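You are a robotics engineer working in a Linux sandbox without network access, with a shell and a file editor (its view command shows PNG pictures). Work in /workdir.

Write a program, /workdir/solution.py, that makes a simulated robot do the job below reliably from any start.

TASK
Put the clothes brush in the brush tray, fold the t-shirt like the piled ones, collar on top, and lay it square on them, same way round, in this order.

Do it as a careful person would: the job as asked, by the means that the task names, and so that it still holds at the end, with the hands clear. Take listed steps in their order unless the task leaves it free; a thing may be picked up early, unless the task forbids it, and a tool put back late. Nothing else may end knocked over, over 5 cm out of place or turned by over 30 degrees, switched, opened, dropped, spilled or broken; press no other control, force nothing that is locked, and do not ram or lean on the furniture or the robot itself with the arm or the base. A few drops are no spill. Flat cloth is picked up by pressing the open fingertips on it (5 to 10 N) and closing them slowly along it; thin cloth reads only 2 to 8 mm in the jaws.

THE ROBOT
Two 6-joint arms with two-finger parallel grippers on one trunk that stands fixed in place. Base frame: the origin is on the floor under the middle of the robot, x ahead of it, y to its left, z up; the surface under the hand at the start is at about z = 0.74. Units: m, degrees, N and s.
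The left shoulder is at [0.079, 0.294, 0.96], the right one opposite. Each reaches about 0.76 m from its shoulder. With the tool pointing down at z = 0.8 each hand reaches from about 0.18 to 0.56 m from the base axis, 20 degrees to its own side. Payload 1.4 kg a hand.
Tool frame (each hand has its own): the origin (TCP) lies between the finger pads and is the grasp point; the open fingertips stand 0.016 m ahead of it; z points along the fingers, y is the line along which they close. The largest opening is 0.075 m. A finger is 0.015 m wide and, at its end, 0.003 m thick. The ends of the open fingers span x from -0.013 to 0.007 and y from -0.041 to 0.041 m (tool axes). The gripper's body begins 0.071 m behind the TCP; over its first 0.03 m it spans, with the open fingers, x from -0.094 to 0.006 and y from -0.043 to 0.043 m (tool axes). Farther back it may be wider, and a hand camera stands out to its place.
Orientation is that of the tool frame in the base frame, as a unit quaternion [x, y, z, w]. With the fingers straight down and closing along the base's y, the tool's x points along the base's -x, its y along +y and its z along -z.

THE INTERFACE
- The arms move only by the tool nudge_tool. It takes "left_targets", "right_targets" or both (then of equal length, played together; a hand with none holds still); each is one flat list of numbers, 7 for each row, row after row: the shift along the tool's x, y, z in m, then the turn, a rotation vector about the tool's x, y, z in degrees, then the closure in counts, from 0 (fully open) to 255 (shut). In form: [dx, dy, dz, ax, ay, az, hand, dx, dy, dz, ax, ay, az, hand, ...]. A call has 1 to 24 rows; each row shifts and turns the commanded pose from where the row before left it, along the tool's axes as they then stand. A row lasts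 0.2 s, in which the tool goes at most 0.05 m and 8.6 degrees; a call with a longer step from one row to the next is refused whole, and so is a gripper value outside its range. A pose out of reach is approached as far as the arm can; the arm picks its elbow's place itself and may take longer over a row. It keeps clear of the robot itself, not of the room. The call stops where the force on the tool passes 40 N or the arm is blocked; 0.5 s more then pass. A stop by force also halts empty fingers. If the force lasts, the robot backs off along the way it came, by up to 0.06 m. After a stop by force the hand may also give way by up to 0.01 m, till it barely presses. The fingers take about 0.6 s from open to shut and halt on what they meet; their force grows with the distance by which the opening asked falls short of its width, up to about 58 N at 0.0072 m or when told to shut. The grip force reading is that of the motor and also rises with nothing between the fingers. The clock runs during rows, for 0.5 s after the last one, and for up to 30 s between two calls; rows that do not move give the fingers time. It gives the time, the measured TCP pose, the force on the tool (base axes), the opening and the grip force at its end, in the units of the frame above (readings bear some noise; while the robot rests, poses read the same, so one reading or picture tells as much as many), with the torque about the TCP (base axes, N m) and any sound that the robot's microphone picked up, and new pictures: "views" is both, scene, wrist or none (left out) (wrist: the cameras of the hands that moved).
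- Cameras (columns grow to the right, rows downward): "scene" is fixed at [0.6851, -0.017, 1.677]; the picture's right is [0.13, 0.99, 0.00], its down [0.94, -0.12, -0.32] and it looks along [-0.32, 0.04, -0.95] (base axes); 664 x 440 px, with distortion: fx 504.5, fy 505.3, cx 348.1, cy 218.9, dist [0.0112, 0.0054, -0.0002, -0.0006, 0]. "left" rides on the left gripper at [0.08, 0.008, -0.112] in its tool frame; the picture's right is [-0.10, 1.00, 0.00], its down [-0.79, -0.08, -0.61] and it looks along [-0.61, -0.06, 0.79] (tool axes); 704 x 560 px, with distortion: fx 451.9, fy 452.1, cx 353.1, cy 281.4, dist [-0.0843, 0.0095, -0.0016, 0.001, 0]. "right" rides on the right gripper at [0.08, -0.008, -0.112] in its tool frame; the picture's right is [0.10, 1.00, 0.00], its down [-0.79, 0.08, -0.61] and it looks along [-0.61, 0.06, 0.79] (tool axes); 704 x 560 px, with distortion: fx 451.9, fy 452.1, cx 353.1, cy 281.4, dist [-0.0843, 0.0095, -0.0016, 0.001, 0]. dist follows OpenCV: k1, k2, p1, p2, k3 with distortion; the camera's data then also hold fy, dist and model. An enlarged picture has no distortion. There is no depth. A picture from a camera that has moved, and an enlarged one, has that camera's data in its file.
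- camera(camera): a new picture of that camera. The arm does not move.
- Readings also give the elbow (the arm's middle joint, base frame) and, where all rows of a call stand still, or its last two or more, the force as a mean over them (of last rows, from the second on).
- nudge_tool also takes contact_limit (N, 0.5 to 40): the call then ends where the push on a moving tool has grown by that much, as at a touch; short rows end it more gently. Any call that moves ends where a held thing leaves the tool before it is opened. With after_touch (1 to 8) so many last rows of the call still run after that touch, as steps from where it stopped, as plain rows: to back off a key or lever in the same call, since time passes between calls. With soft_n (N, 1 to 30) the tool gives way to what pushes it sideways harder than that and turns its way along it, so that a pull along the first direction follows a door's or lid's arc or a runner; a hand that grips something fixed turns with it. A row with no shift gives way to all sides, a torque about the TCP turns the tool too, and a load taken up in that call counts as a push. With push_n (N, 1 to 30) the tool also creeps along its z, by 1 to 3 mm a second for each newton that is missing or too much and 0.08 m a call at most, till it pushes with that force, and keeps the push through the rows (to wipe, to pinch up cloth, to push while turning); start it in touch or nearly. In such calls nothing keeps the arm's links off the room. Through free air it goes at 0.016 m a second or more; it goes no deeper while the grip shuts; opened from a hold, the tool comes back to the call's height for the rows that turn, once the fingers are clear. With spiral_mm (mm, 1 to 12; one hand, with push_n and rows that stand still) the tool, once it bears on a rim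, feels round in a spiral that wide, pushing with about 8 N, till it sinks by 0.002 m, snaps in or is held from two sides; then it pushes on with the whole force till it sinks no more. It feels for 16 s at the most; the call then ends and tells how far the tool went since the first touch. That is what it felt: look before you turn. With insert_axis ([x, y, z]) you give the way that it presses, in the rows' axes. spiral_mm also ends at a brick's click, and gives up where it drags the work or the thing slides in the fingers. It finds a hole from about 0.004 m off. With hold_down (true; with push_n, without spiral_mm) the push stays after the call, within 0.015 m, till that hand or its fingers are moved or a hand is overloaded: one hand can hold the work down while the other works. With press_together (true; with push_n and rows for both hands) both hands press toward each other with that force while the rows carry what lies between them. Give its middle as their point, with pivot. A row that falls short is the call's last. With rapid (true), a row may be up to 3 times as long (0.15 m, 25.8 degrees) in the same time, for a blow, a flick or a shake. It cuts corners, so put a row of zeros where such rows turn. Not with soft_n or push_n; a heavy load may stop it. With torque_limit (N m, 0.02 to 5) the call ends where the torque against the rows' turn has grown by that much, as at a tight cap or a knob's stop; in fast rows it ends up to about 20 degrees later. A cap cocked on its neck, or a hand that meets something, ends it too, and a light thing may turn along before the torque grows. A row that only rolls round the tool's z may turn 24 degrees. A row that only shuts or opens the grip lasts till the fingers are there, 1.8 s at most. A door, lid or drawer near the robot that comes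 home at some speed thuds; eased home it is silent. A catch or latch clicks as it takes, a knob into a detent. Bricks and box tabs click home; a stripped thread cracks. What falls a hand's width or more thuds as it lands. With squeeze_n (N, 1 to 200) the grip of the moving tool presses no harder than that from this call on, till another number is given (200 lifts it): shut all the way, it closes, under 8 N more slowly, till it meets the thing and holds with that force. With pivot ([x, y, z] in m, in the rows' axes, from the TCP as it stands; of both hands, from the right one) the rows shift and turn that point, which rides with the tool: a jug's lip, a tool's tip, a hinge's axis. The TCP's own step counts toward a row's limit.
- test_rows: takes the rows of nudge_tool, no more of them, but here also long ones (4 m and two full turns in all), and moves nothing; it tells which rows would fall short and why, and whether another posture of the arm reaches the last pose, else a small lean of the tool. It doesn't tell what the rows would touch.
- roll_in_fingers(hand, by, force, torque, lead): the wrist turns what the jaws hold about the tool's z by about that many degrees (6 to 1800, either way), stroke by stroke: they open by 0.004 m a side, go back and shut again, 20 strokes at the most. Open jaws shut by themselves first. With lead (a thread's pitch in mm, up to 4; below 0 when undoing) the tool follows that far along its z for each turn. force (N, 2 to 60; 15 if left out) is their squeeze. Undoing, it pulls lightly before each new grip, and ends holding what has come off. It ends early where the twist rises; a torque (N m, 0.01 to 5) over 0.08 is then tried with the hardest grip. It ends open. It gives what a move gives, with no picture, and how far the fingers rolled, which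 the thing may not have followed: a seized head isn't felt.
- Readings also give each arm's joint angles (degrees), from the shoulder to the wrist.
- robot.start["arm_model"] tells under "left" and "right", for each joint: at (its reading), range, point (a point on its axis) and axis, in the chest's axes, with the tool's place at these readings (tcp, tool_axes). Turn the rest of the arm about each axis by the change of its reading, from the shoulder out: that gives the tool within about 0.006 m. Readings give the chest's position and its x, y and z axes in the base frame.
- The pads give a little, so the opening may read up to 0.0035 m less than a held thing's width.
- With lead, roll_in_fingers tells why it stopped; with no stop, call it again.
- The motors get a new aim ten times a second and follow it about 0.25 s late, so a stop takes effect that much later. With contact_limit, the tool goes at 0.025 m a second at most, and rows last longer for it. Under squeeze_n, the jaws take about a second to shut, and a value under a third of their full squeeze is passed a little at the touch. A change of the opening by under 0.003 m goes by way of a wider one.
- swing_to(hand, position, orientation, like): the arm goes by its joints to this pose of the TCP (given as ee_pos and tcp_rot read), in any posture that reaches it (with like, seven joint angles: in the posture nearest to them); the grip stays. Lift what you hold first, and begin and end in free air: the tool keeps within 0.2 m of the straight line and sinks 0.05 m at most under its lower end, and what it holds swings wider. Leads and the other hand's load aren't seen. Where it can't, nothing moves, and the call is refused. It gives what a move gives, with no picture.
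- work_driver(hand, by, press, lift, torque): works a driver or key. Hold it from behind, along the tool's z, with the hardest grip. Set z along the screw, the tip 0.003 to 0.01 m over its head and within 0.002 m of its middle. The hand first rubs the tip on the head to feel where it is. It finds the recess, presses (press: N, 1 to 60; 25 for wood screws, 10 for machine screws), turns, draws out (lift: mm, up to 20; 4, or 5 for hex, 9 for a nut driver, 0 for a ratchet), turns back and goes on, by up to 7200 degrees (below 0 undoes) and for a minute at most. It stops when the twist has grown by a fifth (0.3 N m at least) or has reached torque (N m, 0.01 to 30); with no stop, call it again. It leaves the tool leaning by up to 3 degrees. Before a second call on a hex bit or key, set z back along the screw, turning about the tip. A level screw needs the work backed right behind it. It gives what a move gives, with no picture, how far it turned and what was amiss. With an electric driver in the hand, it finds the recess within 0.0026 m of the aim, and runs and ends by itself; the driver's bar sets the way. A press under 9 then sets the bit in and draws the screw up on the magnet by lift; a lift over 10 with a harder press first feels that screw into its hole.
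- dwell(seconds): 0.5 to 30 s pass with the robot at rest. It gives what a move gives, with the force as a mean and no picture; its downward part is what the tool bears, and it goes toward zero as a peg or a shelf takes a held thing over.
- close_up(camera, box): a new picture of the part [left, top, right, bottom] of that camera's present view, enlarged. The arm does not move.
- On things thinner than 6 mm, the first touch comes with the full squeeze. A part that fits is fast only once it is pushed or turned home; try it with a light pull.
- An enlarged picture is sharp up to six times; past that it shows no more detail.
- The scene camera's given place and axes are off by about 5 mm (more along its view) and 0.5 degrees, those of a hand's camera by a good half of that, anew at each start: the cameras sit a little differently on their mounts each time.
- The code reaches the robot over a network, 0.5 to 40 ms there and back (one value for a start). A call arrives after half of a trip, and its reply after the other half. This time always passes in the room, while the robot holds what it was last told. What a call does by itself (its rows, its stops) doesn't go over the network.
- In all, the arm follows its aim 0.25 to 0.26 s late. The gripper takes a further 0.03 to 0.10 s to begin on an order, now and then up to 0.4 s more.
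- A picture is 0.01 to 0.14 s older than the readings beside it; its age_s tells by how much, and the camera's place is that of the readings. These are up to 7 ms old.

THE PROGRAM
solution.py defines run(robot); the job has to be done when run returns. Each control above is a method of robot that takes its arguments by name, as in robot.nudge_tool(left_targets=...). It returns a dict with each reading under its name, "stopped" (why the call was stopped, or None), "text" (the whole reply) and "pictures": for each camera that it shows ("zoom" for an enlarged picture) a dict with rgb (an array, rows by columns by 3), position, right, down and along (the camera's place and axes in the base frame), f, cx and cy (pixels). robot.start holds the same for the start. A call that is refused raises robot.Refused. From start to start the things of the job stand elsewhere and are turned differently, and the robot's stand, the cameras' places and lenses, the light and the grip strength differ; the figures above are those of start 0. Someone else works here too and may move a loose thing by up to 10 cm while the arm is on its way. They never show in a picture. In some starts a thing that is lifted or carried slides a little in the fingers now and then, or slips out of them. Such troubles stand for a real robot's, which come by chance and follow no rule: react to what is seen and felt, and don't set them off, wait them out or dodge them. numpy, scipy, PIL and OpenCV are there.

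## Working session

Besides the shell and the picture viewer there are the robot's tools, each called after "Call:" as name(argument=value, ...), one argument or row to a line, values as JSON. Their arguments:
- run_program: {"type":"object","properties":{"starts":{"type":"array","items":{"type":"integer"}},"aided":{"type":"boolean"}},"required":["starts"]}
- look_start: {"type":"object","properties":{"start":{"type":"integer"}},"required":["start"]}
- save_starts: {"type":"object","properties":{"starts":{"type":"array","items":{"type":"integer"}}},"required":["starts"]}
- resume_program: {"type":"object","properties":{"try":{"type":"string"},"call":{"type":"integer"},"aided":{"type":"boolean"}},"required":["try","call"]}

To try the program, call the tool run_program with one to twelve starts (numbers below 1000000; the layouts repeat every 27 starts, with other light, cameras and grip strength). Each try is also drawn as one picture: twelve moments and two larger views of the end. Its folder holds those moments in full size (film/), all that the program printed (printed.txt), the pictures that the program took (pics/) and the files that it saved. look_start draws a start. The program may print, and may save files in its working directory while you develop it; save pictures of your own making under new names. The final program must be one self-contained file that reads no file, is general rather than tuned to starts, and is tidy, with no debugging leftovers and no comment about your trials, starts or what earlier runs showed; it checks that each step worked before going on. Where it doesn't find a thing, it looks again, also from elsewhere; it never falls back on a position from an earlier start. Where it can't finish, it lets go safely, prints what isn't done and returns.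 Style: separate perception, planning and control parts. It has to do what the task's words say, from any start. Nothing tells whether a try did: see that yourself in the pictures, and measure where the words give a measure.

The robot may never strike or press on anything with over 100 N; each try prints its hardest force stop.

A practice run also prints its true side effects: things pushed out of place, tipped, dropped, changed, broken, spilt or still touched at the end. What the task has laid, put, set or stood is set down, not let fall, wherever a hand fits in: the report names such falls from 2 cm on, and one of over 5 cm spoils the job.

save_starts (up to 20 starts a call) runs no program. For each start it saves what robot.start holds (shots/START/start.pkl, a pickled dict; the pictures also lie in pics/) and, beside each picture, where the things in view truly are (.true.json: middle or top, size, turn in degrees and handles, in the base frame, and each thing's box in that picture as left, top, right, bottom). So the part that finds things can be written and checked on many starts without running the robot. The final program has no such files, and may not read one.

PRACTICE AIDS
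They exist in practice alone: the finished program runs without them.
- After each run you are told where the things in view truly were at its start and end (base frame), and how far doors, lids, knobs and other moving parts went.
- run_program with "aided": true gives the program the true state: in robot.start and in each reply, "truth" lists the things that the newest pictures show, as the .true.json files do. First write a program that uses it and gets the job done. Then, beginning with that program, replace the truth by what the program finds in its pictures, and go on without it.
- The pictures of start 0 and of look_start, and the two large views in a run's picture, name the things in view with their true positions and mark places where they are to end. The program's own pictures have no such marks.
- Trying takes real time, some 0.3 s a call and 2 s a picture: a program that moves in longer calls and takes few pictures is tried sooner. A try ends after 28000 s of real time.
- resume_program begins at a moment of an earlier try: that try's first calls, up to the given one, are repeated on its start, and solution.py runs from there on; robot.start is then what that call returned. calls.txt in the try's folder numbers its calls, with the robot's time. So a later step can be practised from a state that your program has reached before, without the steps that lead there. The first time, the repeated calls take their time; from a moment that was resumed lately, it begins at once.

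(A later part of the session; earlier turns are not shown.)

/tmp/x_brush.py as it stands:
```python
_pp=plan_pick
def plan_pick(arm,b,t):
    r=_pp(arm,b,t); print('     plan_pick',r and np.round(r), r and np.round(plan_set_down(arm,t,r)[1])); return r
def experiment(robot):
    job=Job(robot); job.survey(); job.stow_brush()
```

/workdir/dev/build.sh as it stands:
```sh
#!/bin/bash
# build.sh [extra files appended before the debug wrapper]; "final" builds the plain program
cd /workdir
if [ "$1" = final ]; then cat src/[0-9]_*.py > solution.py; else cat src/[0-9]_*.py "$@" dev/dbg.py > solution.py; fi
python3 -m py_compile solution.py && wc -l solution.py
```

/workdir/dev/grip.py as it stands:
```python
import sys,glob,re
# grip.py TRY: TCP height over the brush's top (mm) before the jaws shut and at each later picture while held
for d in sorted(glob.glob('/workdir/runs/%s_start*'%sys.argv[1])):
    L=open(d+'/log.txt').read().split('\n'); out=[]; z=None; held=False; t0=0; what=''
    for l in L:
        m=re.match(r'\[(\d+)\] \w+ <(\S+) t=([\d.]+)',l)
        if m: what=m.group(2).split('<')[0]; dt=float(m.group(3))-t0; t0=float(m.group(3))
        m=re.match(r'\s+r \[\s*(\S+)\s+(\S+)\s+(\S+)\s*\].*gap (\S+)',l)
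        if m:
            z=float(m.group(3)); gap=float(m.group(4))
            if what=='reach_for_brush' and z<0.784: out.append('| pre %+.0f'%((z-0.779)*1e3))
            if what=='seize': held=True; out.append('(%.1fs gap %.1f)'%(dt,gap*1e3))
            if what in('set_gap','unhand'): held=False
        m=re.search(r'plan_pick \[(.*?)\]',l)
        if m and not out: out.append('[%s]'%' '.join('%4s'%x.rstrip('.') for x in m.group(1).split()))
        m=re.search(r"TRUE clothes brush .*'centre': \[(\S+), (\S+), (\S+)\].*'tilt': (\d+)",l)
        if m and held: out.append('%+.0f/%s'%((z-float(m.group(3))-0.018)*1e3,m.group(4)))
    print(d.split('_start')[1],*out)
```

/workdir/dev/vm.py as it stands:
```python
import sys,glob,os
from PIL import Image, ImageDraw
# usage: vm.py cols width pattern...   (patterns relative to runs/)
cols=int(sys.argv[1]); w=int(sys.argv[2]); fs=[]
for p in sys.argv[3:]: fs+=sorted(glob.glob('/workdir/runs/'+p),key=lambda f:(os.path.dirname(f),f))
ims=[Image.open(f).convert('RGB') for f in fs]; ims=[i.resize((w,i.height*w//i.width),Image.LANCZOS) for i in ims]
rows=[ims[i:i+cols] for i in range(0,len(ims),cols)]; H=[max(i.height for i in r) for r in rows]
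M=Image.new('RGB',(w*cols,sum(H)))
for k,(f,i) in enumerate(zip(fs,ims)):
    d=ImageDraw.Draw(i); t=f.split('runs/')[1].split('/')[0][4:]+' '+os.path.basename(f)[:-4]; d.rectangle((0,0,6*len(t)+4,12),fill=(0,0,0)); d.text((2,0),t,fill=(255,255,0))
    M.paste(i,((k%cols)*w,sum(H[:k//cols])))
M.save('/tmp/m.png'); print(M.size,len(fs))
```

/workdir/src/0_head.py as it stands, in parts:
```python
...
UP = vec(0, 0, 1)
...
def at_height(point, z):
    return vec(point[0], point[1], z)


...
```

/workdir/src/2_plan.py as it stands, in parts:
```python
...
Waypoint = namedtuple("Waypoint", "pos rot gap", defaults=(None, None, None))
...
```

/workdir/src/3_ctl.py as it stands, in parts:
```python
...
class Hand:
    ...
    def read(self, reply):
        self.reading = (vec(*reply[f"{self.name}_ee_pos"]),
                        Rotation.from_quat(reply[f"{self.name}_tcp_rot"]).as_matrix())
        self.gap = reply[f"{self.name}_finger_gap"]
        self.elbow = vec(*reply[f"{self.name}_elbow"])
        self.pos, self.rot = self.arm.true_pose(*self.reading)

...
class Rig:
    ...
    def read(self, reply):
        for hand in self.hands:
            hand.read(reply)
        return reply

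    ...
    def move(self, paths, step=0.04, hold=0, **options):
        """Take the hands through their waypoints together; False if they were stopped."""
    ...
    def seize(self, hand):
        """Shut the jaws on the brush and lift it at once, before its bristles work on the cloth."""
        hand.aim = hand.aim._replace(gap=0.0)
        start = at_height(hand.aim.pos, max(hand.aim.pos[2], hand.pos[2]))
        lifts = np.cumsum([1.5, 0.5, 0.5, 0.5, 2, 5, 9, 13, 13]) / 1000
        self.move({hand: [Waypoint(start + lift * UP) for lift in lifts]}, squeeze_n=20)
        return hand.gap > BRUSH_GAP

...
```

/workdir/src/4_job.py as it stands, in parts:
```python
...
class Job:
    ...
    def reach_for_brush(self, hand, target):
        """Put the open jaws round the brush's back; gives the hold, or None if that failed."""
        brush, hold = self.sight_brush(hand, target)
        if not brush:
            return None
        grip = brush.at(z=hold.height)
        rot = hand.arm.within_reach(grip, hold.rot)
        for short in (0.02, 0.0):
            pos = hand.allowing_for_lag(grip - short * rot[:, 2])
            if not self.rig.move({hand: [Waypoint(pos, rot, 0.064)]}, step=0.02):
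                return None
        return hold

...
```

Call:
resume_program(
  try="061_start186",
  call=26,
  aided=true,
)

```text
start 186: the program ran to its end; ended at 20 s after 3 calls; force stops 0; side effects: vt tee is still touched; picture: runs/062_start186/film.png
truly, at the start (base frame, m): clothes brush middle [0.52, 0.09, 0.761], turned -25.0 degrees; brush tray top [0.629, -0.244, 0.744], turned -82.0 degrees; purple t-shirt middle [0.519, 0.19, 0.742], its own corners (two of the hem, then the upper outer ends) [[0.259, 0.008, 0.742], [0.259, 0.372, 0.743], [0.646, 0.465, 0.743], [0.646, -0.085, 0.743]], the middle of its top edge [0.743, 0.19, 0.742], 100% lying open; folded purple t-shirt middle [0.384, -0.266, 0.792], turned -90.0 degrees; folded purple t-shirt middle [0.384, -0.264, 0.771], turned -89.0 degrees; folded purple t-shirt middle [0.387, -0.272, 0.75], turned -91.0 degrees
truly, at the end (base frame, m): clothes brush middle [0.52, 0.09, 0.761], turned -25.0 degrees; brush tray top [0.629, -0.244, 0.744], turned -82.0 degrees; purple t-shirt middle [0.519, 0.19, 0.742], its own corners (two of the hem, then the upper outer ends) [[0.261, 0.007, 0.742], [0.259, 0.372, 0.743], [0.646, 0.465, 0.743], [0.646, -0.084, 0.743]], the middle of its top edge [0.743, 0.19, 0.742], 100% lying open; brush tray middle [0.629, -0.244, 0.752], turned -82.0 degrees; folded purple t-shirt middle [0.384, -0.266, 0.792], turned -90.0 degrees; folded purple t-shirt middle [0.384, -0.264, 0.771], turned -89.0 degrees; folded purple t-shirt middle [0.387, -0.272, 0.75], turned -91.0 degrees
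```

Call:
resume_program(
  try="061_start156",
  call=26,
  aided=true,
)

```text
start 156: the program ran to its end; ended at 20 s after 3 calls; force stops 0; side effects: vt tee is still touched; picture: runs/063_start156/film.png
truly, at the start (base frame, m): clothes brush middle [0.468, 0.157, 0.761], turned -9.0 degrees; brush tray top [0.556, -0.198, 0.744], turned -83.0 degrees; purple t-shirt middle [0.469, 0.24, 0.742], its own corners (two of the hem, then the upper outer ends) [[0.209, 0.058, 0.742], [0.209, 0.422, 0.743], [0.596, 0.515, 0.743], [0.596, -0.035, 0.743]], the middle of its top edge [0.693, 0.24, 0.742], 100% lying open; folded purple t-shirt middle [0.328, -0.216, 0.792], turned -92.0 degrees; folded purple t-shirt middle [0.325, -0.217, 0.771], turned -91.0 degrees; folded purple t-shirt middle [0.331, -0.225, 0.75], turned -94.0 degrees; brush tray middle [0.556, -0.198, 0.752], turned -83.0 degrees
truly, at the end (base frame, m): clothes brush middle [0.468, 0.157, 0.761], turned -9.0 degrees; brush tray top [0.556, -0.198, 0.744], turned -83.0 degrees; purple t-shirt middle [0.469, 0.24, 0.742], its own corners (two of the hem, then the upper outer ends) [[0.212, 0.057, 0.742], [0.209, 0.422, 0.743], [0.596, 0.515, 0.743], [0.595, -0.034, 0.743]], the middle of its top edge [0.693, 0.24, 0.742], 100% lying open; brush tray middle [0.556, -0.198, 0.752], turned -83.0 degrees; folded purple t-shirt middle [0.328, -0.216, 0.792], turned -92.0 degrees; folded purple t-shirt middle [0.325, -0.217, 0.771], turned -91.0 degrees; folded purple t-shirt middle [0.331, -0.225, 0.75], turned -94.0 degrees
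```

```bash
cd /workdir; cut -c1-400 runs/06[23]_*/log.txt; python3 dev/vm.py 2 600 '06[23]_*/pics/*right.png' '06[23]_*/pics/*zoom.png'
```

```text
{'right_ee_pos': [0.5288, 0.103, 0.7808], 'right_tcp_rot': [0.961, -0.21, 0.046, -0.176], 'right_contact_force': [-6.3, -6.1, 7.2], 'right_ft_torque': [-0.25, 0.19, 0.02], 'right_finger_gap': 0.0642, 'right_grasp_force': 0.0, 'right_joint angles': [42.5, 71.9, 0.0, 40.3, 48.2, 82.8, -111.6], 'right_elbow': [0.2585, -0.1181, 1.0414]}
[('clothes brush', [0.52, 0.09, 0.761], -25.0, 0)]
{'right_ee_pos': [0.4667, 0.1574, 0.7723], 'right_tcp_rot': [0.142, 0.944, 0.124, 0.269], 'right_contact_force': [-6.1, -6.1, 5.0], 'right_ft_torque': [-0.15, 0.09, 0.0], 'right_finger_gap': 0.0638, 'right_grasp_force': 0.1, 'right_joint angles': [49.8, 68.0, 0.0, 50.6, 31.7, 108.2, 62.0], 'right_elbow': [0.2341, -0.0953, 1.0584]}
[('clothes brush', [0.468, 0.157, 0.761], -9.0, 0)]
(1200, 875) 4
```

View /tmp/m.png

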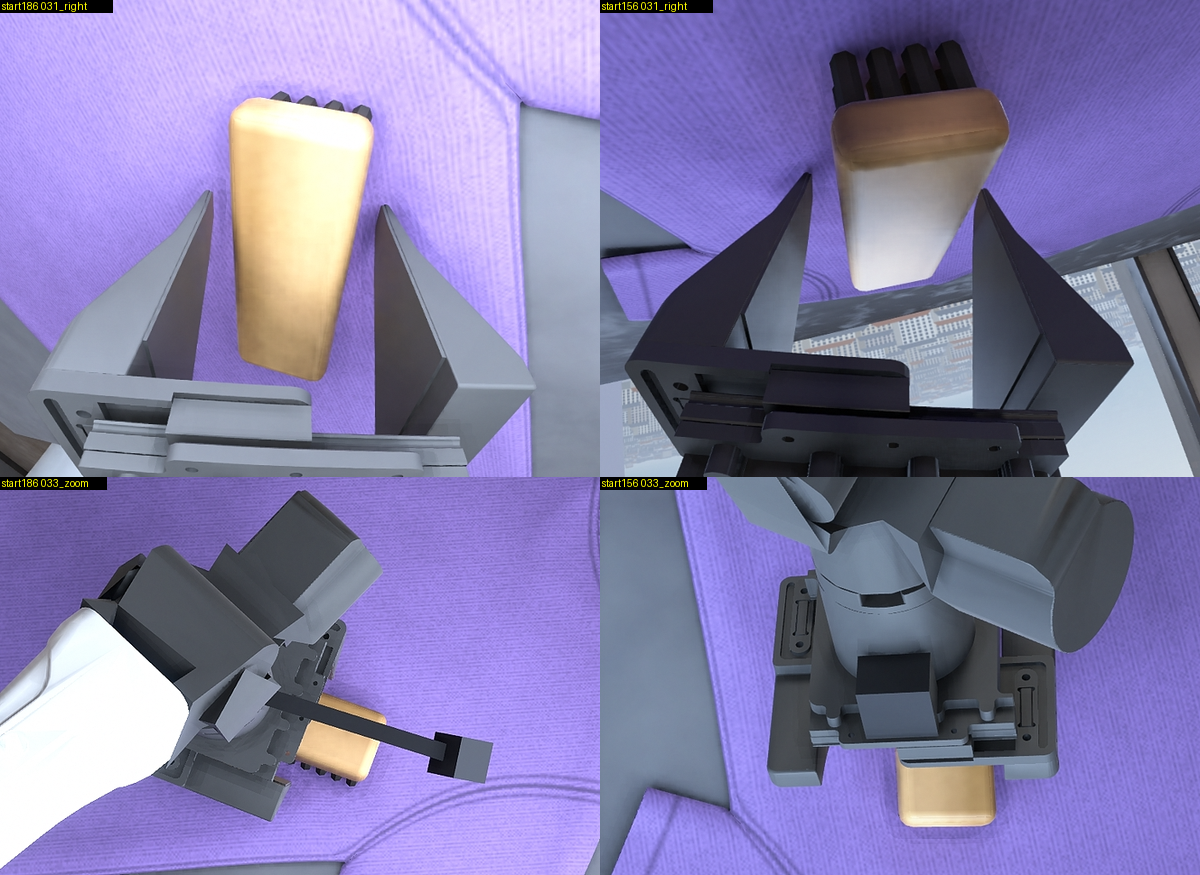

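```bash
cd /workdir; python3 - <<'EOF'
p='/workdir/src/4_job.py'; s=open(p).read()
s=s.replace('''                return None
        return hold
''','''                return None
        if hand.pos[2] - hand.aim.pos[2] > 0.004:   # a fingertip stands on the cloth
            self.rig.move({hand: [Waypoint(at_height(hand.aim.pos, hand.pos[2] + 0.006))]})
        return hold
''')
open(p,'w').write(s)
p='/workdir/src/3_ctl.py'; s=open(p).read()
s=s.replace('''        """Shut the jaws on the brush and lift it at once, before its bristles work on the cloth."""
        hand.aim = hand.aim._replace(gap=0.0)
        start = at_height(hand.aim.pos, max(hand.aim.pos[2], hand.pos[2]))
        lifts = np.cumsum([1.5, 0.5, 0.5, 0.5, 2, 5, 9, 13, 13]) / 1000
        self.move({hand: [Waypoint(start + lift * UP) for lift in lifts]}, squeeze_n=20)
''','''        """Shut the jaws on the brush and lift it at once, so that no cloth is caught with it."""
        hand.aim = hand.aim._replace(gap=0.0)
        lifts = np.cumsum([1.5, 0.5, 0.5, 0.5, 2, 5, 9, 13, 13]) / 1000
        self.move({hand: [Waypoint(hand.aim.pos + lift * UP) for lift in lifts]}, squeeze_n=20)
''')
open(p,'w').write(s)
EOF
dev/build.sh /tmp/x_brush.py
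```

```text
1409 solution.py
```

Call:
run_program(
  starts=[169,132,156,186,149,153,120],
  aided=true,
)

```text
start 169: the program ran to its end; ended at 35 s after 40 calls; force stops 0; side effects: none; picture: runs/064_start169/film.png
truly, at the start (base frame, m): clothes brush middle [0.517, 0.097, 0.761], turned -12.0 degrees; brush tray top [0.658, -0.208, 0.744], turned -121.0 degrees; purple t-shirt middle [0.519, 0.19, 0.742], its own corners (two of the hem, then the upper outer ends) [[0.259, 0.008, 0.742], [0.259, 0.372, 0.743], [0.646, 0.465, 0.743], [0.646, -0.085, 0.743]], the middle of its top edge [0.743, 0.19, 0.742], 100% lying open; folded purple t-shirt middle [0.383, -0.24, 0.792], turned -88.0 degrees; folded purple t-shirt middle [0.384, -0.238, 0.771], turned -87.0 degrees; folded purple t-shirt middle [0.388, -0.245, 0.75], turned -90.0 degrees
truly, at the end (base frame, m): clothes brush middle [0.654, -0.21, 0.761], turned 59.0 degrees; brush tray top [0.66, -0.208, 0.744], turned -121.0 degrees; purple t-shirt middle [0.519, 0.19, 0.742], its own corners (two of the hem, then the upper outer ends) [[0.26, 0.007, 0.742], [0.259, 0.372, 0.742], [0.646, 0.465, 0.742], [0.645, -0.084, 0.742]], the middle of its top edge [0.743, 0.19, 0.742], 100% lying open; folded purple t-shirt middle [0.383, -0.24, 0.792], turned -88.0 degrees; folded purple t-shirt middle [0.384, -0.238, 0.771], turned -87.0 degrees; folded purple t-shirt middle [0.388, -0.245, 0.75], turned -90.0 degrees

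start 132: the program ran to its end; ended at 35 s after 41 calls; force stops 0; side effects: none; picture: runs/064_start132/film.png
truly, at the start (base frame, m): clothes brush middle [0.52, 0.09, 0.761], turned -25.0 degrees; brush tray top [0.629, -0.244, 0.744], turned -82.0 degrees; purple t-shirt middle [0.519, 0.19, 0.742], its own corners (two of the hem, then the upper outer ends) [[0.259, 0.008, 0.742], [0.259, 0.372, 0.743], [0.646, 0.465, 0.743], [0.646, -0.085, 0.743]], the middle of its top edge [0.743, 0.19, 0.742], 100% lying open; folded purple t-shirt middle [0.384, -0.266, 0.792], turned -90.0 degrees; folded purple t-shirt middle [0.384, -0.264, 0.771], turned -89.0 degrees; folded purple t-shirt middle [0.387, -0.272, 0.75], turned -91.0 degrees; brush tray middle [0.629, -0.244, 0.752], turned -82.0 degrees
truly, at the end (base frame, m): clothes brush middle [0.632, -0.239, 0.761], turned -81.0 degrees; brush tray top [0.629, -0.244, 0.744], turned -82.0 degrees; purple t-shirt middle [0.52, 0.19, 0.742], its own corners (two of the hem, then the upper outer ends) [[0.263, 0.006, 0.742], [0.259, 0.37, 0.743], [0.646, 0.465, 0.742], [0.646, -0.085, 0.742]], the middle of its top edge [0.743, 0.19, 0.742], 100% lying open; folded purple t-shirt middle [0.384, -0.266, 0.792], turned -90.0 degrees; folded purple t-shirt middle [0.384, -0.264, 0.771], turned -89.0 degrees; folded purple t-shirt middle [0.387, -0.272, 0.75], turned -91.0 degrees

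start 156: the program ran to its end; ended at 36 s after 41 calls; force stops 0; side effects: none; picture: runs/064_start156/film.png
truly, at the start (base frame, m): clothes brush middle [0.468, 0.157, 0.761], turned -9.0 degrees; brush tray top [0.556, -0.198, 0.744], turned -83.0 degrees; purple t-shirt middle [0.469, 0.24, 0.742], its own corners (two of the hem, then the upper outer ends) [[0.209, 0.058, 0.742], [0.209, 0.422, 0.743], [0.596, 0.515, 0.743], [0.596, -0.035, 0.743]], the middle of its top edge [0.693, 0.24, 0.742], 100% lying open; folded purple t-shirt middle [0.328, -0.216, 0.792], turned -92.0 degrees; folded purple t-shirt middle [0.325, -0.217, 0.771], turned -91.0 degrees; folded purple t-shirt middle [0.331, -0.225, 0.75], turned -94.0 degrees; brush tray middle [0.556, -0.198, 0.752], turned -83.0 degrees
truly, at the end (base frame, m): clothes brush middle [0.555, -0.2, 0.761], turned -83.0 degrees; brush tray top [0.556, -0.198, 0.744], turned -83.0 degrees; purple t-shirt middle [0.47, 0.24, 0.742], its own corners (two of the hem, then the upper outer ends) [[0.213, 0.056, 0.742], [0.209, 0.421, 0.743], [0.596, 0.515, 0.742], [0.596, -0.034, 0.742]], the middle of its top edge [0.693, 0.24, 0.742], 100% lying open; folded purple t-shirt middle [0.328, -0.216, 0.792], turned -92.0 degrees; folded purple t-shirt middle [0.325, -0.217, 0.771], turned -91.0 degrees; folded purple t-shirt middle [0.331, -0.225, 0.75], turned -94.0 degrees

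start 186: the program ran to its end; ended at 35 s after 41 calls; force stops 0; side effects: none; picture: runs/064_start186/film.png
truly, at the start (base frame, m): clothes brush middle [0.52, 0.09, 0.761], turned -25.0 degrees; brush tray top [0.629, -0.244, 0.744], turned -82.0 degrees; purple t-shirt middle [0.519, 0.19, 0.742], its own corners (two of the hem, then the upper outer ends) [[0.259, 0.008, 0.742], [0.259, 0.372, 0.743], [0.646, 0.465, 0.743], [0.646, -0.085, 0.743]], the middle of its top edge [0.743, 0.19, 0.742], 100% lying open; folded purple t-shirt middle [0.384, -0.266, 0.792], turned -90.0 degrees; folded purple t-shirt middle [0.384, -0.264, 0.771], turned -89.0 degrees; folded purple t-shirt middle [0.387, -0.272, 0.75], turned -91.0 degrees
truly, at the end (base frame, m): clothes brush middle [0.631, -0.234, 0.761], turned -82.0 degrees; brush tray top [0.629, -0.244, 0.744], turned -82.0 degrees; purple t-shirt middle [0.52, 0.189, 0.742], its own corners (two of the hem, then the upper outer ends) [[0.267, 0.003, 0.742], [0.259, 0.368, 0.742], [0.646, 0.465, 0.742], [0.646, -0.085, 0.742]], the middle of its top edge [0.743, 0.19, 0.742], 100% lying open; folded purple t-shirt middle [0.384, -0.266, 0.792], turned -90.0 degrees; folded purple t-shirt middle [0.384, -0.264, 0.771], turned -89.0 degrees; folded purple t-shirt middle [0.387, -0.272, 0.75], turned -91.0 degrees

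start 149: the program ran to its end; ended at 35 s after 41 calls; force stops 0; side effects: none; picture: runs/064_start149/film.png
truly, at the start (base frame, m): clothes brush middle [0.465, 0.134, 0.761], turned 5.0 degrees; brush tray top [0.595, -0.227, 0.744], turned -72.0 degrees; purple t-shirt middle [0.469, 0.24, 0.742], its own corners (two of the hem, then the upper outer ends) [[0.209, 0.058, 0.742], [0.209, 0.422, 0.743], [0.596, 0.515, 0.743], [0.596, -0.035, 0.743]], the middle of its top edge [0.693, 0.24, 0.742], 100% lying open; folded purple t-shirt middle [0.334, -0.216, 0.792], turned -90.0 degrees; folded purple t-shirt middle [0.334, -0.214, 0.771], turned -89.0 degrees; folded purple t-shirt middle [0.337, -0.222, 0.75], turned -91.0 degrees; brush tray middle [0.595, -0.227, 0.752], turned -72.0 degrees
truly, at the end (base frame, m): clothes brush middle [0.592, -0.222, 0.761], turned -72.0 degrees; brush tray top [0.595, -0.227, 0.744], turned -72.0 degrees; purple t-shirt middle [0.47, 0.24, 0.742], its own corners (two of the hem, then the upper outer ends) [[0.213, 0.055, 0.742], [0.209, 0.42, 0.742], [0.596, 0.515, 0.742], [0.596, -0.034, 0.742]], the middle of its top edge [0.693, 0.24, 0.742], 100% lying open; folded purple t-shirt middle [0.334, -0.216, 0.792], turned -90.0 degrees; folded purple t-shirt middle [0.334, -0.214, 0.771], turned -89.0 degrees; folded purple t-shirt middle [0.337, -0.222, 0.75], turned -91.0 degrees

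start 153: the program ran to its end; ended at 34 s after 41 calls; force stops 0; side effects: none; picture: runs/064_start153/film.png
truly, at the start (base frame, m): clothes brush middle [0.47, 0.14, 0.761], turned -25.0 degrees; brush tray top [0.621, -0.244, 0.744], turned -101.0 degrees; purple t-shirt middle [0.469, 0.24, 0.742], its own corners (two of the hem, then the upper outer ends) [[0.209, 0.058, 0.742], [0.209, 0.422, 0.743], [0.596, 0.515, 0.743], [0.596, -0.035, 0.743]], the middle of its top edge [0.693, 0.24, 0.742], 100% lying open; folded purple t-shirt middle [0.333, -0.228, 0.792], turned -91.0 degrees; folded purple t-shirt middle [0.331, -0.228, 0.771], turned -90.0 degrees; folded purple t-shirt middle [0.336, -0.235, 0.75], turned -92.0 degrees
truly, at the end (base frame, m): clothes brush middle [0.635, -0.235, 0.761], turned -99.0 degrees; brush tray top [0.621, -0.244, 0.744], turned -101.0 degrees; purple t-shirt middle [0.469, 0.24, 0.742], its own corners (two of the hem, then the upper outer ends) [[0.212, 0.056, 0.742], [0.209, 0.422, 0.742], [0.596, 0.515, 0.742], [0.595, -0.034, 0.742]], the middle of its top edge [0.693, 0.24, 0.742], 100% lying open; folded purple t-shirt middle [0.333, -0.228, 0.792], turned -91.0 degrees; folded purple t-shirt middle [0.331, -0.228, 0.771], turned -90.0 degrees; folded purple t-shirt middle [0.336, -0.235, 0.75], turned -92.0 degrees

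start 120: the program ran to its end; ended at 36 s after 40 calls; force stops 0; side effects: none; picture: runs/064_start120/film.png
truly, at the start (base frame, m): clothes brush middle [0.47, 0.14, 0.761], turned -25.0 degrees; brush tray top [0.592, -0.197, 0.744], turned -90.0 degrees; purple t-shirt middle [0.469, 0.24, 0.742], its own corners (two of the hem, then the upper outer ends) [[0.209, 0.058, 0.742], [0.209, 0.422, 0.743], [0.596, 0.515, 0.743], [0.596, -0.035, 0.743]], the middle of its top edge [0.693, 0.24, 0.742], 100% lying open; folded purple t-shirt middle [0.331, -0.204, 0.792], turned -93.0 degrees; folded purple t-shirt middle [0.328, -0.205, 0.771], turned -92.0 degrees; folded purple t-shirt middle [0.334, -0.213, 0.75], turned -95.0 degrees; brush tray middle [0.592, -0.197, 0.752], turned -90.0 degrees
truly, at the end (base frame, m): clothes brush middle [0.598, -0.193, 0.761], turned -86.0 degrees; brush tray top [0.597, -0.196, 0.744], turned -89.0 degrees; purple t-shirt middle [0.469, 0.24, 0.742], its own corners (two of the hem, then the upper outer ends) [[0.21, 0.057, 0.742], [0.209, 0.422, 0.742], [0.596, 0.515, 0.742], [0.596, -0.034, 0.743]], the middle of its top edge [0.693, 0.24, 0.742], 100% lying open; folded purple t-shirt middle [0.331, -0.204, 0.792], turned -93.0 degrees; folded purple t-shirt middle [0.328, -0.205, 0.771], turned -92.0 degrees; folded purple t-shirt middle [0.334, -0.213, 0.75], turned -95.0 degrees
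```

```bash
cd /workdir; python3 dev/grip.py 064; for f in runs/064_start*/log.txt; do grep -h -A1 -E '<reach_for_brush<carry|<seize' $f | grep -E ' r \[|seize' | grep -v 'gap 0.07' | tr '\n' ' ' | sed -e 's/  */ /g' -e 's/nudge <seize<carry_brush<stow_brush//' -e 's/gap 0.06[0-9]*//g'; echo; done
```

```text
120 [ 153    0  -20] | pre -4 (2.3s gap 44.9) +0/2 -1/8
132 [ -25   30   12] | pre -3 | pre +2 (2.4s gap 43.7) +0/1 -4/2
149 [   4   30    8] | pre -5 | pre +0 (2.4s gap 41.9) +1/5 -1/2
153 [ 154    0  -16] | pre -1 | pre +3 (2.4s gap 45.1) +4/1 +2/2
156 [  -9   30   16] | pre -3 | pre +1 (2.7s gap 44.5) +3/4 +1/9
169 [ -11   30    8] | pre -7 (2.3s gap 42.8) -4/4 +12/11
186 [ -26   30   12] | pre -2 | pre +2 (2.3s gap 44.0) +5/2 +2/3
 r [0.464 0.141 0.792] e[-2 -3 1] a1 F[-6 -7 0]  r [0.467 0.148 0.775] e[-1 -3 2] a0 F[-5 -7 1]  [27]  t=23.4 real=71 r [0.469 0.152 0.814] e[ 1 1 -5] a0 F[ 0 0 -3] gap 0.0449 
 r [0.516 0.107 0.791] e[0 2 3] a1 F[-6 -6 1]  r [0.52 0.1 0.776] e[-1 0 6] a0 F[-3 -2 5]  r [0.522 0.101 0.781] e[ 2 1 -1] a1 F[-4 -3 0]  [28]  t=23.4 real=76 r [0.524 0.103 0.83 ] e[3 3 3] a1 F[-6 -5 0] gap 0.0437 
 r [0.458 0.147 0.791] e[0 1 4] a1 F[-6 -7 0]  r [0.463 0.142 0.774] e[-1 0 6] a0 F[-4 -5 6]  r [0.465 0.144 0.779] e[ 0 2 -1] a0 F[0 0 0]  [28]  t=23.6 real=81 r [0.465 0.144 0.821] e[ 1 1 -4] a0 F[ 1 1 -3] gap 0.0419 
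 r [0.477 0.15 0.792] e[-1 -1 2] a1 F[0 0 1]  r [0.481 0.157 0.778] e[1 0 7] a0 F[-6 -7 7]  r [0.481 0.157 0.782] e[ 1 1 -2] a1 F[ 6 6 -2]  [28]  t=23.5 real=81 r [0.481 0.155 0.826] e[ 1 -1 -3] a0 F[ 0 1 -3] gap 0.0451 
 r [0.462 0.163 0.792] e[0 0 2] a1 F[-5 -6 1]  r [0.468 0.163 0.776] e[ 0 -1 5] a1 F[-6 -6 4]  r [0.469 0.165 0.78 ] e[ 1 1 -2] a1 F[-1 -1 -1]  [28]  t=23.7 real=77 r [0.469 0.164 0.822] e[ 0 0 -5] a0 F[ 3 5 -1] gap 0.0445 
 r [0.507 0.112 0.79 ] e[1 2 3] a1 F[-5 -5 1]  r [0.512 0.1 0.772] e[-1 -2 3] a1 F[-1 0 2]  [27]  t=23.1 real=68 r [0.516 0.104 0.813] e[ 3 2 -1] a1 F[-3 -2 -1] gap 0.0428 
 r [0.517 0.105 0.791] e[0 3 2] a1 F[-7 -6 1]  r [0.525 0.099 0.777] e[1 3 7] a1 F[-7 -5 8]  r [0.526 0.099 0.781] e[ 2 3 -2] a1 F[ 1 2 -1]  [28]  t=23.5 real=74 r [0.527 0.099 0.83 ] e[3 3 1] a1 F[-3 -4 0] gap 0.044 
```

```bash
cd /workdir; dev/build.sh final; cp solution.py /tmp/solution_065.py; awk 'length>100' solution.py | head; python3 -m pyflakes solution.py 2>&1 | head -5
```

```text
1292 solution.py
python3.13: No module named pyflakes
```

Call:
run_program(
  starts=[201,202,203,204,205,206,207,208,209,210,211,220],
)

```text
start 201: the program ran to its end; ended at 171 s after 141 calls; force stops 0; side effects: none; picture: runs/065_start201/film.png
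truly, at the start (base frame, m): clothes brush middle [0.47, 0.14, 0.761], turned -25.0 degrees; brush tray top [0.592, -0.197, 0.744], turned -90.0 degrees; purple t-shirt middle [0.469, 0.24, 0.742], its own corners (two of the hem, then the upper outer ends) [[0.209, 0.058, 0.742], [0.209, 0.422, 0.743], [0.596, 0.515, 0.743], [0.596, -0.035, 0.743]], the middle of its top edge [0.693, 0.24, 0.742], 100% lying open; folded purple t-shirt middle [0.331, -0.204, 0.792], turned -93.0 degrees; folded purple t-shirt middle [0.328, -0.205, 0.771], turned -92.0 degrees; folded purple t-shirt middle [0.334, -0.213, 0.75], turned -95.0 degrees; brush tray middle [0.592, -0.197, 0.752], turned -90.0 degrees
truly, at the end (base frame, m): clothes brush middle [0.603, -0.19, 0.761], turned -90.0 degrees; brush tray top [0.6, -0.196, 0.744], turned -89.0 degrees; purple t-shirt middle [0.343, -0.198, 0.816], its own corners (two of the hem, then the upper outer ends) [[0.432, -0.142, 0.812], [0.454, -0.28, 0.806], [0.39, -0.153, 0.823], [0.384, -0.275, 0.819]], the middle of its top edge [0.463, -0.205, 0.797], 27% lying open; folded purple t-shirt middle [0.331, -0.204, 0.792], turned -93.0 degrees; folded purple t-shirt middle [0.328, -0.205, 0.771], turned -92.0 degrees; folded purple t-shirt middle [0.334, -0.213, 0.75], turned -95.0 degrees

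start 202: the program ran to its end; ended at 172 s after 143 calls; force stops 0; side effects: none; picture: runs/065_start202/film.png
truly, at the start (base frame, m): clothes brush middle [0.47, 0.04, 0.761], turned -25.0 degrees; brush tray top [0.586, -0.294, 0.744], turned -65.0 degrees; purple t-shirt middle [0.469, 0.14, 0.742], its own corners (two of the hem, then the upper outer ends) [[0.209, -0.042, 0.742], [0.209, 0.322, 0.743], [0.596, 0.415, 0.743], [0.596, -0.135, 0.743]], the middle of its top edge [0.693, 0.14, 0.742], 100% lying open; folded purple t-shirt middle [0.327, -0.315, 0.792], turned -89.0 degrees; folded purple t-shirt middle [0.328, -0.314, 0.771], turned -88.0 degrees; folded purple t-shirt middle [0.331, -0.321, 0.75], turned -91.0 degrees; brush tray middle [0.586, -0.294, 0.752], turned -65.0 degrees
truly, at the end (base frame, m): clothes brush middle [0.581, -0.3, 0.761], turned -64.0 degrees; brush tray top [0.586, -0.294, 0.744], turned -65.0 degrees; purple t-shirt middle [0.324, -0.328, 0.817], its own corners (two of the hem, then the upper outer ends) [[0.451, -0.274, 0.81], [0.432, -0.422, 0.799], [0.384, -0.313, 0.819], [0.335, -0.352, 0.811]], the middle of its top edge [0.435, -0.329, 0.806], 26% lying open; folded purple t-shirt middle [0.327, -0.315, 0.792], turned -89.0 degrees; folded purple t-shirt middle [0.328, -0.314, 0.771], turned -88.0 degrees; folded purple t-shirt middle [0.331, -0.321, 0.75], turned -91.0 degrees

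start 203: the program ran to its end; ended at 156 s after 130 calls; force stops 0; side effects: none; picture: runs/065_start203/film.png
truly, at the start (base frame, m): clothes brush middle [0.465, 0.134, 0.761], turned 5.0 degrees; brush tray top [0.595, -0.227, 0.744], turned -72.0 degrees; purple t-shirt middle [0.469, 0.24, 0.742], its own corners (two of the hem, then the upper outer ends) [[0.209, 0.058, 0.742], [0.209, 0.422, 0.743], [0.596, 0.515, 0.743], [0.596, -0.035, 0.743]], the middle of its top edge [0.693, 0.24, 0.742], 100% lying open; folded purple t-shirt middle [0.334, -0.216, 0.792], turned -90.0 degrees; folded purple t-shirt middle [0.334, -0.214, 0.771], turned -89.0 degrees; folded purple t-shirt middle [0.337, -0.222, 0.75], turned -91.0 degrees; brush tray middle [0.595, -0.227, 0.752], turned -72.0 degrees
truly, at the end (base frame, m): clothes brush middle [0.59, -0.234, 0.761], turned -74.0 degrees; brush tray top [0.595, -0.227, 0.744], turned -72.0 degrees; purple t-shirt middle [0.334, -0.205, 0.816], its own corners (two of the hem, then the upper outer ends) [[0.424, -0.13, 0.804], [0.439, -0.269, 0.821], [0.384, -0.175, 0.816], [0.374, -0.278, 0.818]], the middle of its top edge [0.454, -0.213, 0.805], 27% lying open; folded purple t-shirt middle [0.334, -0.216, 0.792], turned -90.0 degrees; folded purple t-shirt middle [0.334, -0.214, 0.771], turned -89.0 degrees; folded purple t-shirt middle [0.337, -0.222, 0.75], turned -91.0 degrees

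start 204: the program ran to its end; ended at 166 s after 142 calls; force stops 0; side effects: none; picture: runs/065_start204/film.png
truly, at the start (base frame, m): clothes brush middle [0.47, 0.14, 0.761], turned -25.0 degrees; brush tray top [0.569, -0.2, 0.744], turned -95.0 degrees; purple t-shirt middle [0.469, 0.24, 0.742], its own corners (two of the hem, then the upper outer ends) [[0.209, 0.058, 0.742], [0.209, 0.422, 0.743], [0.596, 0.515, 0.743], [0.596, -0.035, 0.743]], the middle of its top edge [0.693, 0.24, 0.742], 100% lying open; folded purple t-shirt middle [0.334, -0.216, 0.792], turned -90.0 degrees; folded purple t-shirt middle [0.334, -0.214, 0.771], turned -89.0 degrees; folded purple t-shirt middle [0.337, -0.222, 0.75], turned -91.0 degrees; brush tray middle [0.569, -0.2, 0.752], turned -95.0 degrees
truly, at the end (base frame, m): clothes brush middle [0.566, -0.197, 0.761], turned 83.0 degrees; brush tray top [0.569, -0.2, 0.744], turned -95.0 degrees; purple t-shirt middle [0.333, -0.201, 0.813], its own corners (two of the hem, then the upper outer ends) [[0.429, -0.123, 0.809], [0.45, -0.246, 0.809], [0.382, -0.16, 0.819], [0.353, -0.278, 0.82]], the middle of its top edge [0.454, -0.228, 0.807], 29% lying open; folded purple t-shirt middle [0.334, -0.216, 0.792], turned -90.0 degrees; folded purple t-shirt middle [0.334, -0.214, 0.771], turned -89.0 degrees; folded purple t-shirt middle [0.337, -0.222, 0.75], turned -91.0 degrees

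start 205: the program ran to its end; ended at 185 s after 144 calls; force stops 0; side effects: none; picture: runs/065_start205/film.png
truly, at the start (base frame, m): clothes brush middle [0.47, 0.037, 0.761], turned -14.0 degrees; brush tray top [0.659, -0.282, 0.744], turned -106.0 degrees; purple t-shirt middle [0.469, 0.14, 0.742], its own corners (two of the hem, then the upper outer ends) [[0.209, -0.042, 0.742], [0.209, 0.322, 0.743], [0.596, 0.415, 0.743], [0.596, -0.135, 0.743]], the middle of its top edge [0.693, 0.14, 0.742], 100% lying open; folded purple t-shirt middle [0.331, -0.314, 0.792], turned -88.0 degrees; folded purple t-shirt middle [0.332, -0.312, 0.771], turned -87.0 degrees; folded purple t-shirt middle [0.336, -0.319, 0.75], turned -90.0 degrees
truly, at the end (base frame, m): clothes brush middle [0.657, -0.29, 0.761], turned -108.0 degrees; brush tray top [0.659, -0.282, 0.744], turned -106.0 degrees; purple t-shirt middle [0.331, -0.325, 0.815], its own corners (two of the hem, then the upper outer ends) [[0.427, -0.244, 0.815], [0.45, -0.406, 0.814], [0.377, -0.282, 0.823], [0.369, -0.381, 0.815]], the middle of its top edge [0.446, -0.327, 0.81], 26% lying open; folded purple t-shirt middle [0.331, -0.314, 0.792], turned -88.0 degrees; folded purple t-shirt middle [0.332, -0.312, 0.771], turned -87.0 degrees; folded purple t-shirt middle [0.336, -0.319, 0.75], turned -90.0 degrees

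start 206: the program ran to its end; ended at 131 s after 116 calls; force stops 0; side effects: vt tee is still touched; picture: runs/065_start206/film.png
truly, at the start (base frame, m): clothes brush middle [0.47, 0.04, 0.761], turned -25.0 degrees; brush tray top [0.644, -0.334, 0.744], turned -93.0 degrees; purple t-shirt middle [0.469, 0.14, 0.742], its own corners (two of the hem, then the upper outer ends) [[0.209, -0.042, 0.742], [0.209, 0.322, 0.743], [0.596, 0.415, 0.743], [0.596, -0.135, 0.743]], the middle of its top edge [0.693, 0.14, 0.742], 100% lying open; folded purple t-shirt middle [0.331, -0.301, 0.792], turned -89.0 degrees; folded purple t-shirt middle [0.332, -0.299, 0.771], turned -88.0 degrees; folded purple t-shirt middle [0.335, -0.307, 0.75], turned -90.0 degrees
truly, at the end (base frame, m): clothes brush middle [0.65, -0.343, 0.761], turned -93.0 degrees; brush tray top [0.644, -0.334, 0.744], turned -93.0 degrees; purple t-shirt middle [0.375, 0.393, 0.77], its own corners (two of the hem, then the upper outer ends) [[0.302, 0.586, 0.742], [0.202, 0.5, 0.881], [0.433, 0.269, 0.759], [0.443, 0.354, 0.75]], the middle of its top edge [0.513, 0.271, 0.742], 29% lying open; folded purple t-shirt middle [0.331, -0.301, 0.792], turned -89.0 degrees; folded purple t-shirt middle [0.332, -0.299, 0.771], turned -88.0 degrees; folded purple t-shirt middle [0.335, -0.307, 0.75], turned -90.0 degrees
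Not done: folding the t-shirt, laying it square on the pile (the hem did not stay on the collar).

start 207: the program ran to its end; ended at 173 s after 143 calls; force stops 0; side effects: none; picture: runs/065_start207/film.png
truly, at the start (base frame, m): clothes brush middle [0.47, 0.14, 0.761], turned -25.0 degrees; brush tray top [0.621, -0.244, 0.744], turned -101.0 degrees; purple t-shirt middle [0.469, 0.24, 0.742], its own corners (two of the hem, then the upper outer ends) [[0.209, 0.058, 0.742], [0.209, 0.422, 0.743], [0.596, 0.515, 0.743], [0.596, -0.035, 0.743]], the middle of its top edge [0.693, 0.24, 0.742], 100% lying open; folded purple t-shirt middle [0.333, -0.228, 0.792], turned -91.0 degrees; folded purple t-shirt middle [0.331, -0.228, 0.771], turned -90.0 degrees; folded purple t-shirt middle [0.336, -0.235, 0.75], turned -92.0 degrees; brush tray middle [0.621, -0.244, 0.752], turned -101.0 degrees
truly, at the end (base frame, m): clothes brush middle [0.638, -0.233, 0.761], turned -90.0 degrees; brush tray top [0.621, -0.244, 0.744], turned -101.0 degrees; purple t-shirt middle [0.332, -0.234, 0.816], its own corners (two of the hem, then the upper outer ends) [[0.409, -0.145, 0.804], [0.451, -0.295, 0.81], [0.391, -0.207, 0.82], [0.378, -0.291, 0.816]], the middle of its top edge [0.454, -0.25, 0.803], 28% lying open; folded purple t-shirt middle [0.333, -0.228, 0.792], turned -91.0 degrees; folded purple t-shirt middle [0.331, -0.228, 0.771], turned -90.0 degrees; folded purple t-shirt middle [0.336, -0.235, 0.75], turned -92.0 degrees

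start 208: the program ran to its end; ended at 202 s after 157 calls; force stops 0; side effects: none; picture: runs/065_start208/film.png
truly, at the start (base frame, m): clothes brush middle [0.47, 0.09, 0.761], turned -25.0 degrees; brush tray top [0.588, -0.279, 0.744], turned -65.0 degrees; purple t-shirt middle [0.469, 0.19, 0.742], its own corners (two of the hem, then the upper outer ends) [[0.209, 0.008, 0.742], [0.209, 0.372, 0.743], [0.596, 0.465, 0.743], [0.596, -0.085, 0.743]], the middle of its top edge [0.693, 0.19, 0.742], 100% lying open; folded purple t-shirt middle [0.326, -0.256, 0.792], turned -90.0 degrees; folded purple t-shirt middle [0.327, -0.255, 0.771], turned -89.0 degrees; folded purple t-shirt middle [0.33, -0.263, 0.75], turned -91.0 degrees; brush tray middle [0.588, -0.279, 0.752], turned -65.0 degrees
truly, at the end (base frame, m): clothes brush middle [0.578, -0.276, 0.761], turned -65.0 degrees; brush tray top [0.588, -0.279, 0.744], turned -65.0 degrees; purple t-shirt middle [0.328, -0.254, 0.817], its own corners (two of the hem, then the upper outer ends) [[0.443, -0.231, 0.808], [0.425, -0.332, 0.804], [0.374, -0.23, 0.824], [0.373, -0.291, 0.822]], the middle of its top edge [0.441, -0.252, 0.808], 26% lying open; folded purple t-shirt middle [0.326, -0.256, 0.792], turned -90.0 degrees; folded purple t-shirt middle [0.327, -0.255, 0.771], turned -89.0 degrees; folded purple t-shirt middle [0.33, -0.263, 0.75], turned -91.0 degrees

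start 209: the program ran to its end; ended at 140 s after 118 calls; force stops 0; side effects: none; picture: runs/065_start209/film.png
truly, at the start (base frame, m): clothes brush middle [0.52, 0.09, 0.761], turned -25.0 degrees; brush tray top [0.643, -0.305, 0.744], turned -102.0 degrees; purple t-shirt middle [0.519, 0.19, 0.742], its own corners (two of the hem, then the upper outer ends) [[0.259, 0.008, 0.742], [0.259, 0.372, 0.743], [0.646, 0.465, 0.743], [0.646, -0.085, 0.743]], the middle of its top edge [0.743, 0.19, 0.742], 100% lying open; folded purple t-shirt middle [0.375, -0.238, 0.792], turned -89.0 degrees; folded purple t-shirt middle [0.376, -0.235, 0.771], turned -87.0 degrees; folded purple t-shirt middle [0.38, -0.243, 0.75], turned -90.0 degrees; brush tray middle [0.643, -0.305, 0.752], turned -102.0 degrees
truly, at the end (base frame, m): clothes brush middle [0.649, -0.311, 0.761], turned -101.0 degrees; brush tray top [0.643, -0.305, 0.744], turned -102.0 degrees; purple t-shirt middle [0.386, -0.241, 0.815], its own corners (two of the hem, then the upper outer ends) [[0.519, -0.175, 0.802], [0.478, -0.321, 0.817], [0.431, -0.21, 0.808], [0.422, -0.279, 0.816]], the middle of its top edge [0.496, -0.259, 0.807], 28% lying open; folded purple t-shirt middle [0.375, -0.238, 0.792], turned -89.0 degrees; folded purple t-shirt middle [0.376, -0.235, 0.771], turned -87.0 degrees; folded purple t-shirt middle [0.38, -0.243, 0.75], turned -90.0 degrees

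start 210: the program ran to its end; ended at 172 s after 141 calls; force stops 0; side effects: none; picture: runs/065_start210/film.png
truly, at the start (base frame, m): clothes brush middle [0.468, 0.157, 0.761], turned -9.0 degrees; brush tray top [0.556, -0.198, 0.744], turned -83.0 degrees; purple t-shirt middle [0.469, 0.24, 0.742], its own corners (two of the hem, then the upper outer ends) [[0.209, 0.058, 0.742], [0.209, 0.422, 0.743], [0.596, 0.515, 0.743], [0.596, -0.035, 0.743]], the middle of its top edge [0.693, 0.24, 0.742], 100% lying open; folded purple t-shirt middle [0.328, -0.216, 0.792], turned -92.0 degrees; folded purple t-shirt middle [0.325, -0.217, 0.771], turned -91.0 degrees; folded purple t-shirt middle [0.331, -0.225, 0.75], turned -94.0 degrees; brush tray middle [0.556, -0.198, 0.752], turned -83.0 degrees
truly, at the end (base frame, m): clothes brush middle [0.559, -0.2, 0.761], turned -81.0 degrees; brush tray top [0.558, -0.198, 0.744], turned -83.0 degrees; purple t-shirt middle [0.332, -0.213, 0.814], its own corners (two of the hem, then the upper outer ends) [[0.451, -0.157, 0.807], [0.451, -0.292, 0.808], [0.384, -0.178, 0.815], [0.362, -0.272, 0.817]], the middle of its top edge [0.451, -0.231, 0.803], 28% lying open; folded purple t-shirt middle [0.328, -0.216, 0.792], turned -92.0 degrees; folded purple t-shirt middle [0.325, -0.217, 0.771], turned -91.0 degrees; folded purple t-shirt middle [0.331, -0.225, 0.75], turned -94.0 degrees

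start 211: the program ran to its end; ended at 151 s after 131 calls; force stops 0; side effects: none; picture: runs/065_start211/film.png
truly, at the start (base frame, m): clothes brush middle [0.464, 0.131, 0.761], turned -13.0 degrees; brush tray top [0.62, -0.167, 0.744], turned -99.0 degrees; purple t-shirt middle [0.469, 0.24, 0.742], its own corners (two of the hem, then the upper outer ends) [[0.209, 0.058, 0.742], [0.209, 0.422, 0.743], [0.596, 0.515, 0.743], [0.596, -0.035, 0.743]], the middle of its top edge [0.693, 0.24, 0.742], 100% lying open; folded purple t-shirt middle [0.334, -0.216, 0.792], turned -90.0 degrees; folded purple t-shirt middle [0.334, -0.214, 0.771], turned -89.0 degrees; folded purple t-shirt middle [0.337, -0.222, 0.75], turned -91.0 degrees; brush tray middle [0.62, -0.167, 0.752], turned -99.0 degrees
truly, at the end (base frame, m): clothes brush middle [0.63, -0.17, 0.761], turned -91.0 degrees; brush tray top [0.62, -0.167, 0.744], turned -99.0 degrees; purple t-shirt middle [0.319, -0.216, 0.818], its own corners (two of the hem, then the upper outer ends) [[0.407, -0.173, 0.811], [0.396, -0.275, 0.819], [0.388, -0.203, 0.819], [0.353, -0.283, 0.836]], the middle of its top edge [0.429, -0.205, 0.804], 26% lying open; folded purple t-shirt middle [0.334, -0.216, 0.792], turned -90.0 degrees; folded purple t-shirt middle [0.334, -0.214, 0.771], turned -89.0 degrees; folded purple t-shirt middle [0.337, -0.222, 0.75], turned -91.0 degrees

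start 220: the program ran to its end; ended at 173 s after 140 calls; force stops 0; side effects: none; picture: runs/065_start220/film.png
truly, at the start (base frame, m): clothes brush middle [0.52, 0.09, 0.761], turned -25.0 degrees; brush tray top [0.721, -0.203, 0.744], turned -82.0 degrees; purple t-shirt middle [0.519, 0.19, 0.742], its own corners (two of the hem, then the upper outer ends) [[0.259, 0.008, 0.742], [0.259, 0.372, 0.743], [0.646, 0.465, 0.743], [0.646, -0.085, 0.743]], the middle of its top edge [0.743, 0.19, 0.742], 100% lying open; folded purple t-shirt middle [0.378, -0.247, 0.792], turned -90.0 degrees; folded purple t-shirt middle [0.378, -0.246, 0.771], turned -88.0 degrees; folded purple t-shirt middle [0.382, -0.253, 0.75], turned -91.0 degrees
truly, at the end (base frame, m): clothes brush middle [0.737, -0.201, 0.761], turned -71.0 degrees; brush tray top [0.722, -0.204, 0.744], turned -82.0 degrees; purple t-shirt middle [0.38, -0.249, 0.816], its own corners (two of the hem, then the upper outer ends) [[0.501, -0.199, 0.808], [0.478, -0.344, 0.805], [0.44, -0.222, 0.816], [0.417, -0.302, 0.832]], the middle of its top edge [0.495, -0.242, 0.805], 27% lying open; folded purple t-shirt middle [0.378, -0.247, 0.792], turned -90.0 degrees; folded purple t-shirt middle [0.378, -0.246, 0.771], turned -88.0 degrees; folded purple t-shirt middle [0.382, -0.253, 0.75], turned -91.0 degrees
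```

```bash
cd /workdir; cmp solution.py /tmp/solution_065.py && echo same; tail -28 runs/065_start206/calls.txt | tr '\n' ';'; ls runs/065_start206/pics | grep png | tail -14 | tr '\n' ' '; ls runs/065_start206/film
```

```text
same
89 100.9 s nudge_tool;90 102.0 s nudge_tool;91 103.0 s nudge_tool;92 103.7 s nudge_tool;93 105.2 s swing_to;94 105.2 s camera;95 106.7 s swing_to;96 108.6 s swing_to;97 109.7 s nudge_tool;98 109.8 s camera;99 109.8 s camera;100 110.9 s nudge_tool;101 111.8 s nudge_tool;102 113.2 s nudge_tool;103 115.5 s nudge_tool;104 117.8 s nudge_tool;105 117.8 s camera;106 121.0 s nudge_tool;107 122.8 s nudge_tool;108 123.7 s nudge_tool;109 124.5 s nudge_tool;110 125.9 s swing_to;111 127.5 s swing_to;112 127.5 s camera;113 128.5 s swing_to;114 128.5 s camera;115 129.5 s swing_to;116 130.8 s nudge_tool;048_left.png 060_scene.png 061_scene.png 064_left.png 078_scene.png 079_scene.png 091_scene.png 094_left.png 107_scene.png 111_left.png 112_right.png 120_scene.png 128_scene.png 130_left.png 00_0s.png
01_9s.png
02_15s.png
03_27s.png
04_35s.png
05_47s.png
06_58s.png
07_75s.png
08_87s.png
09_105s.png
10_118s.png
11_131s.png
```

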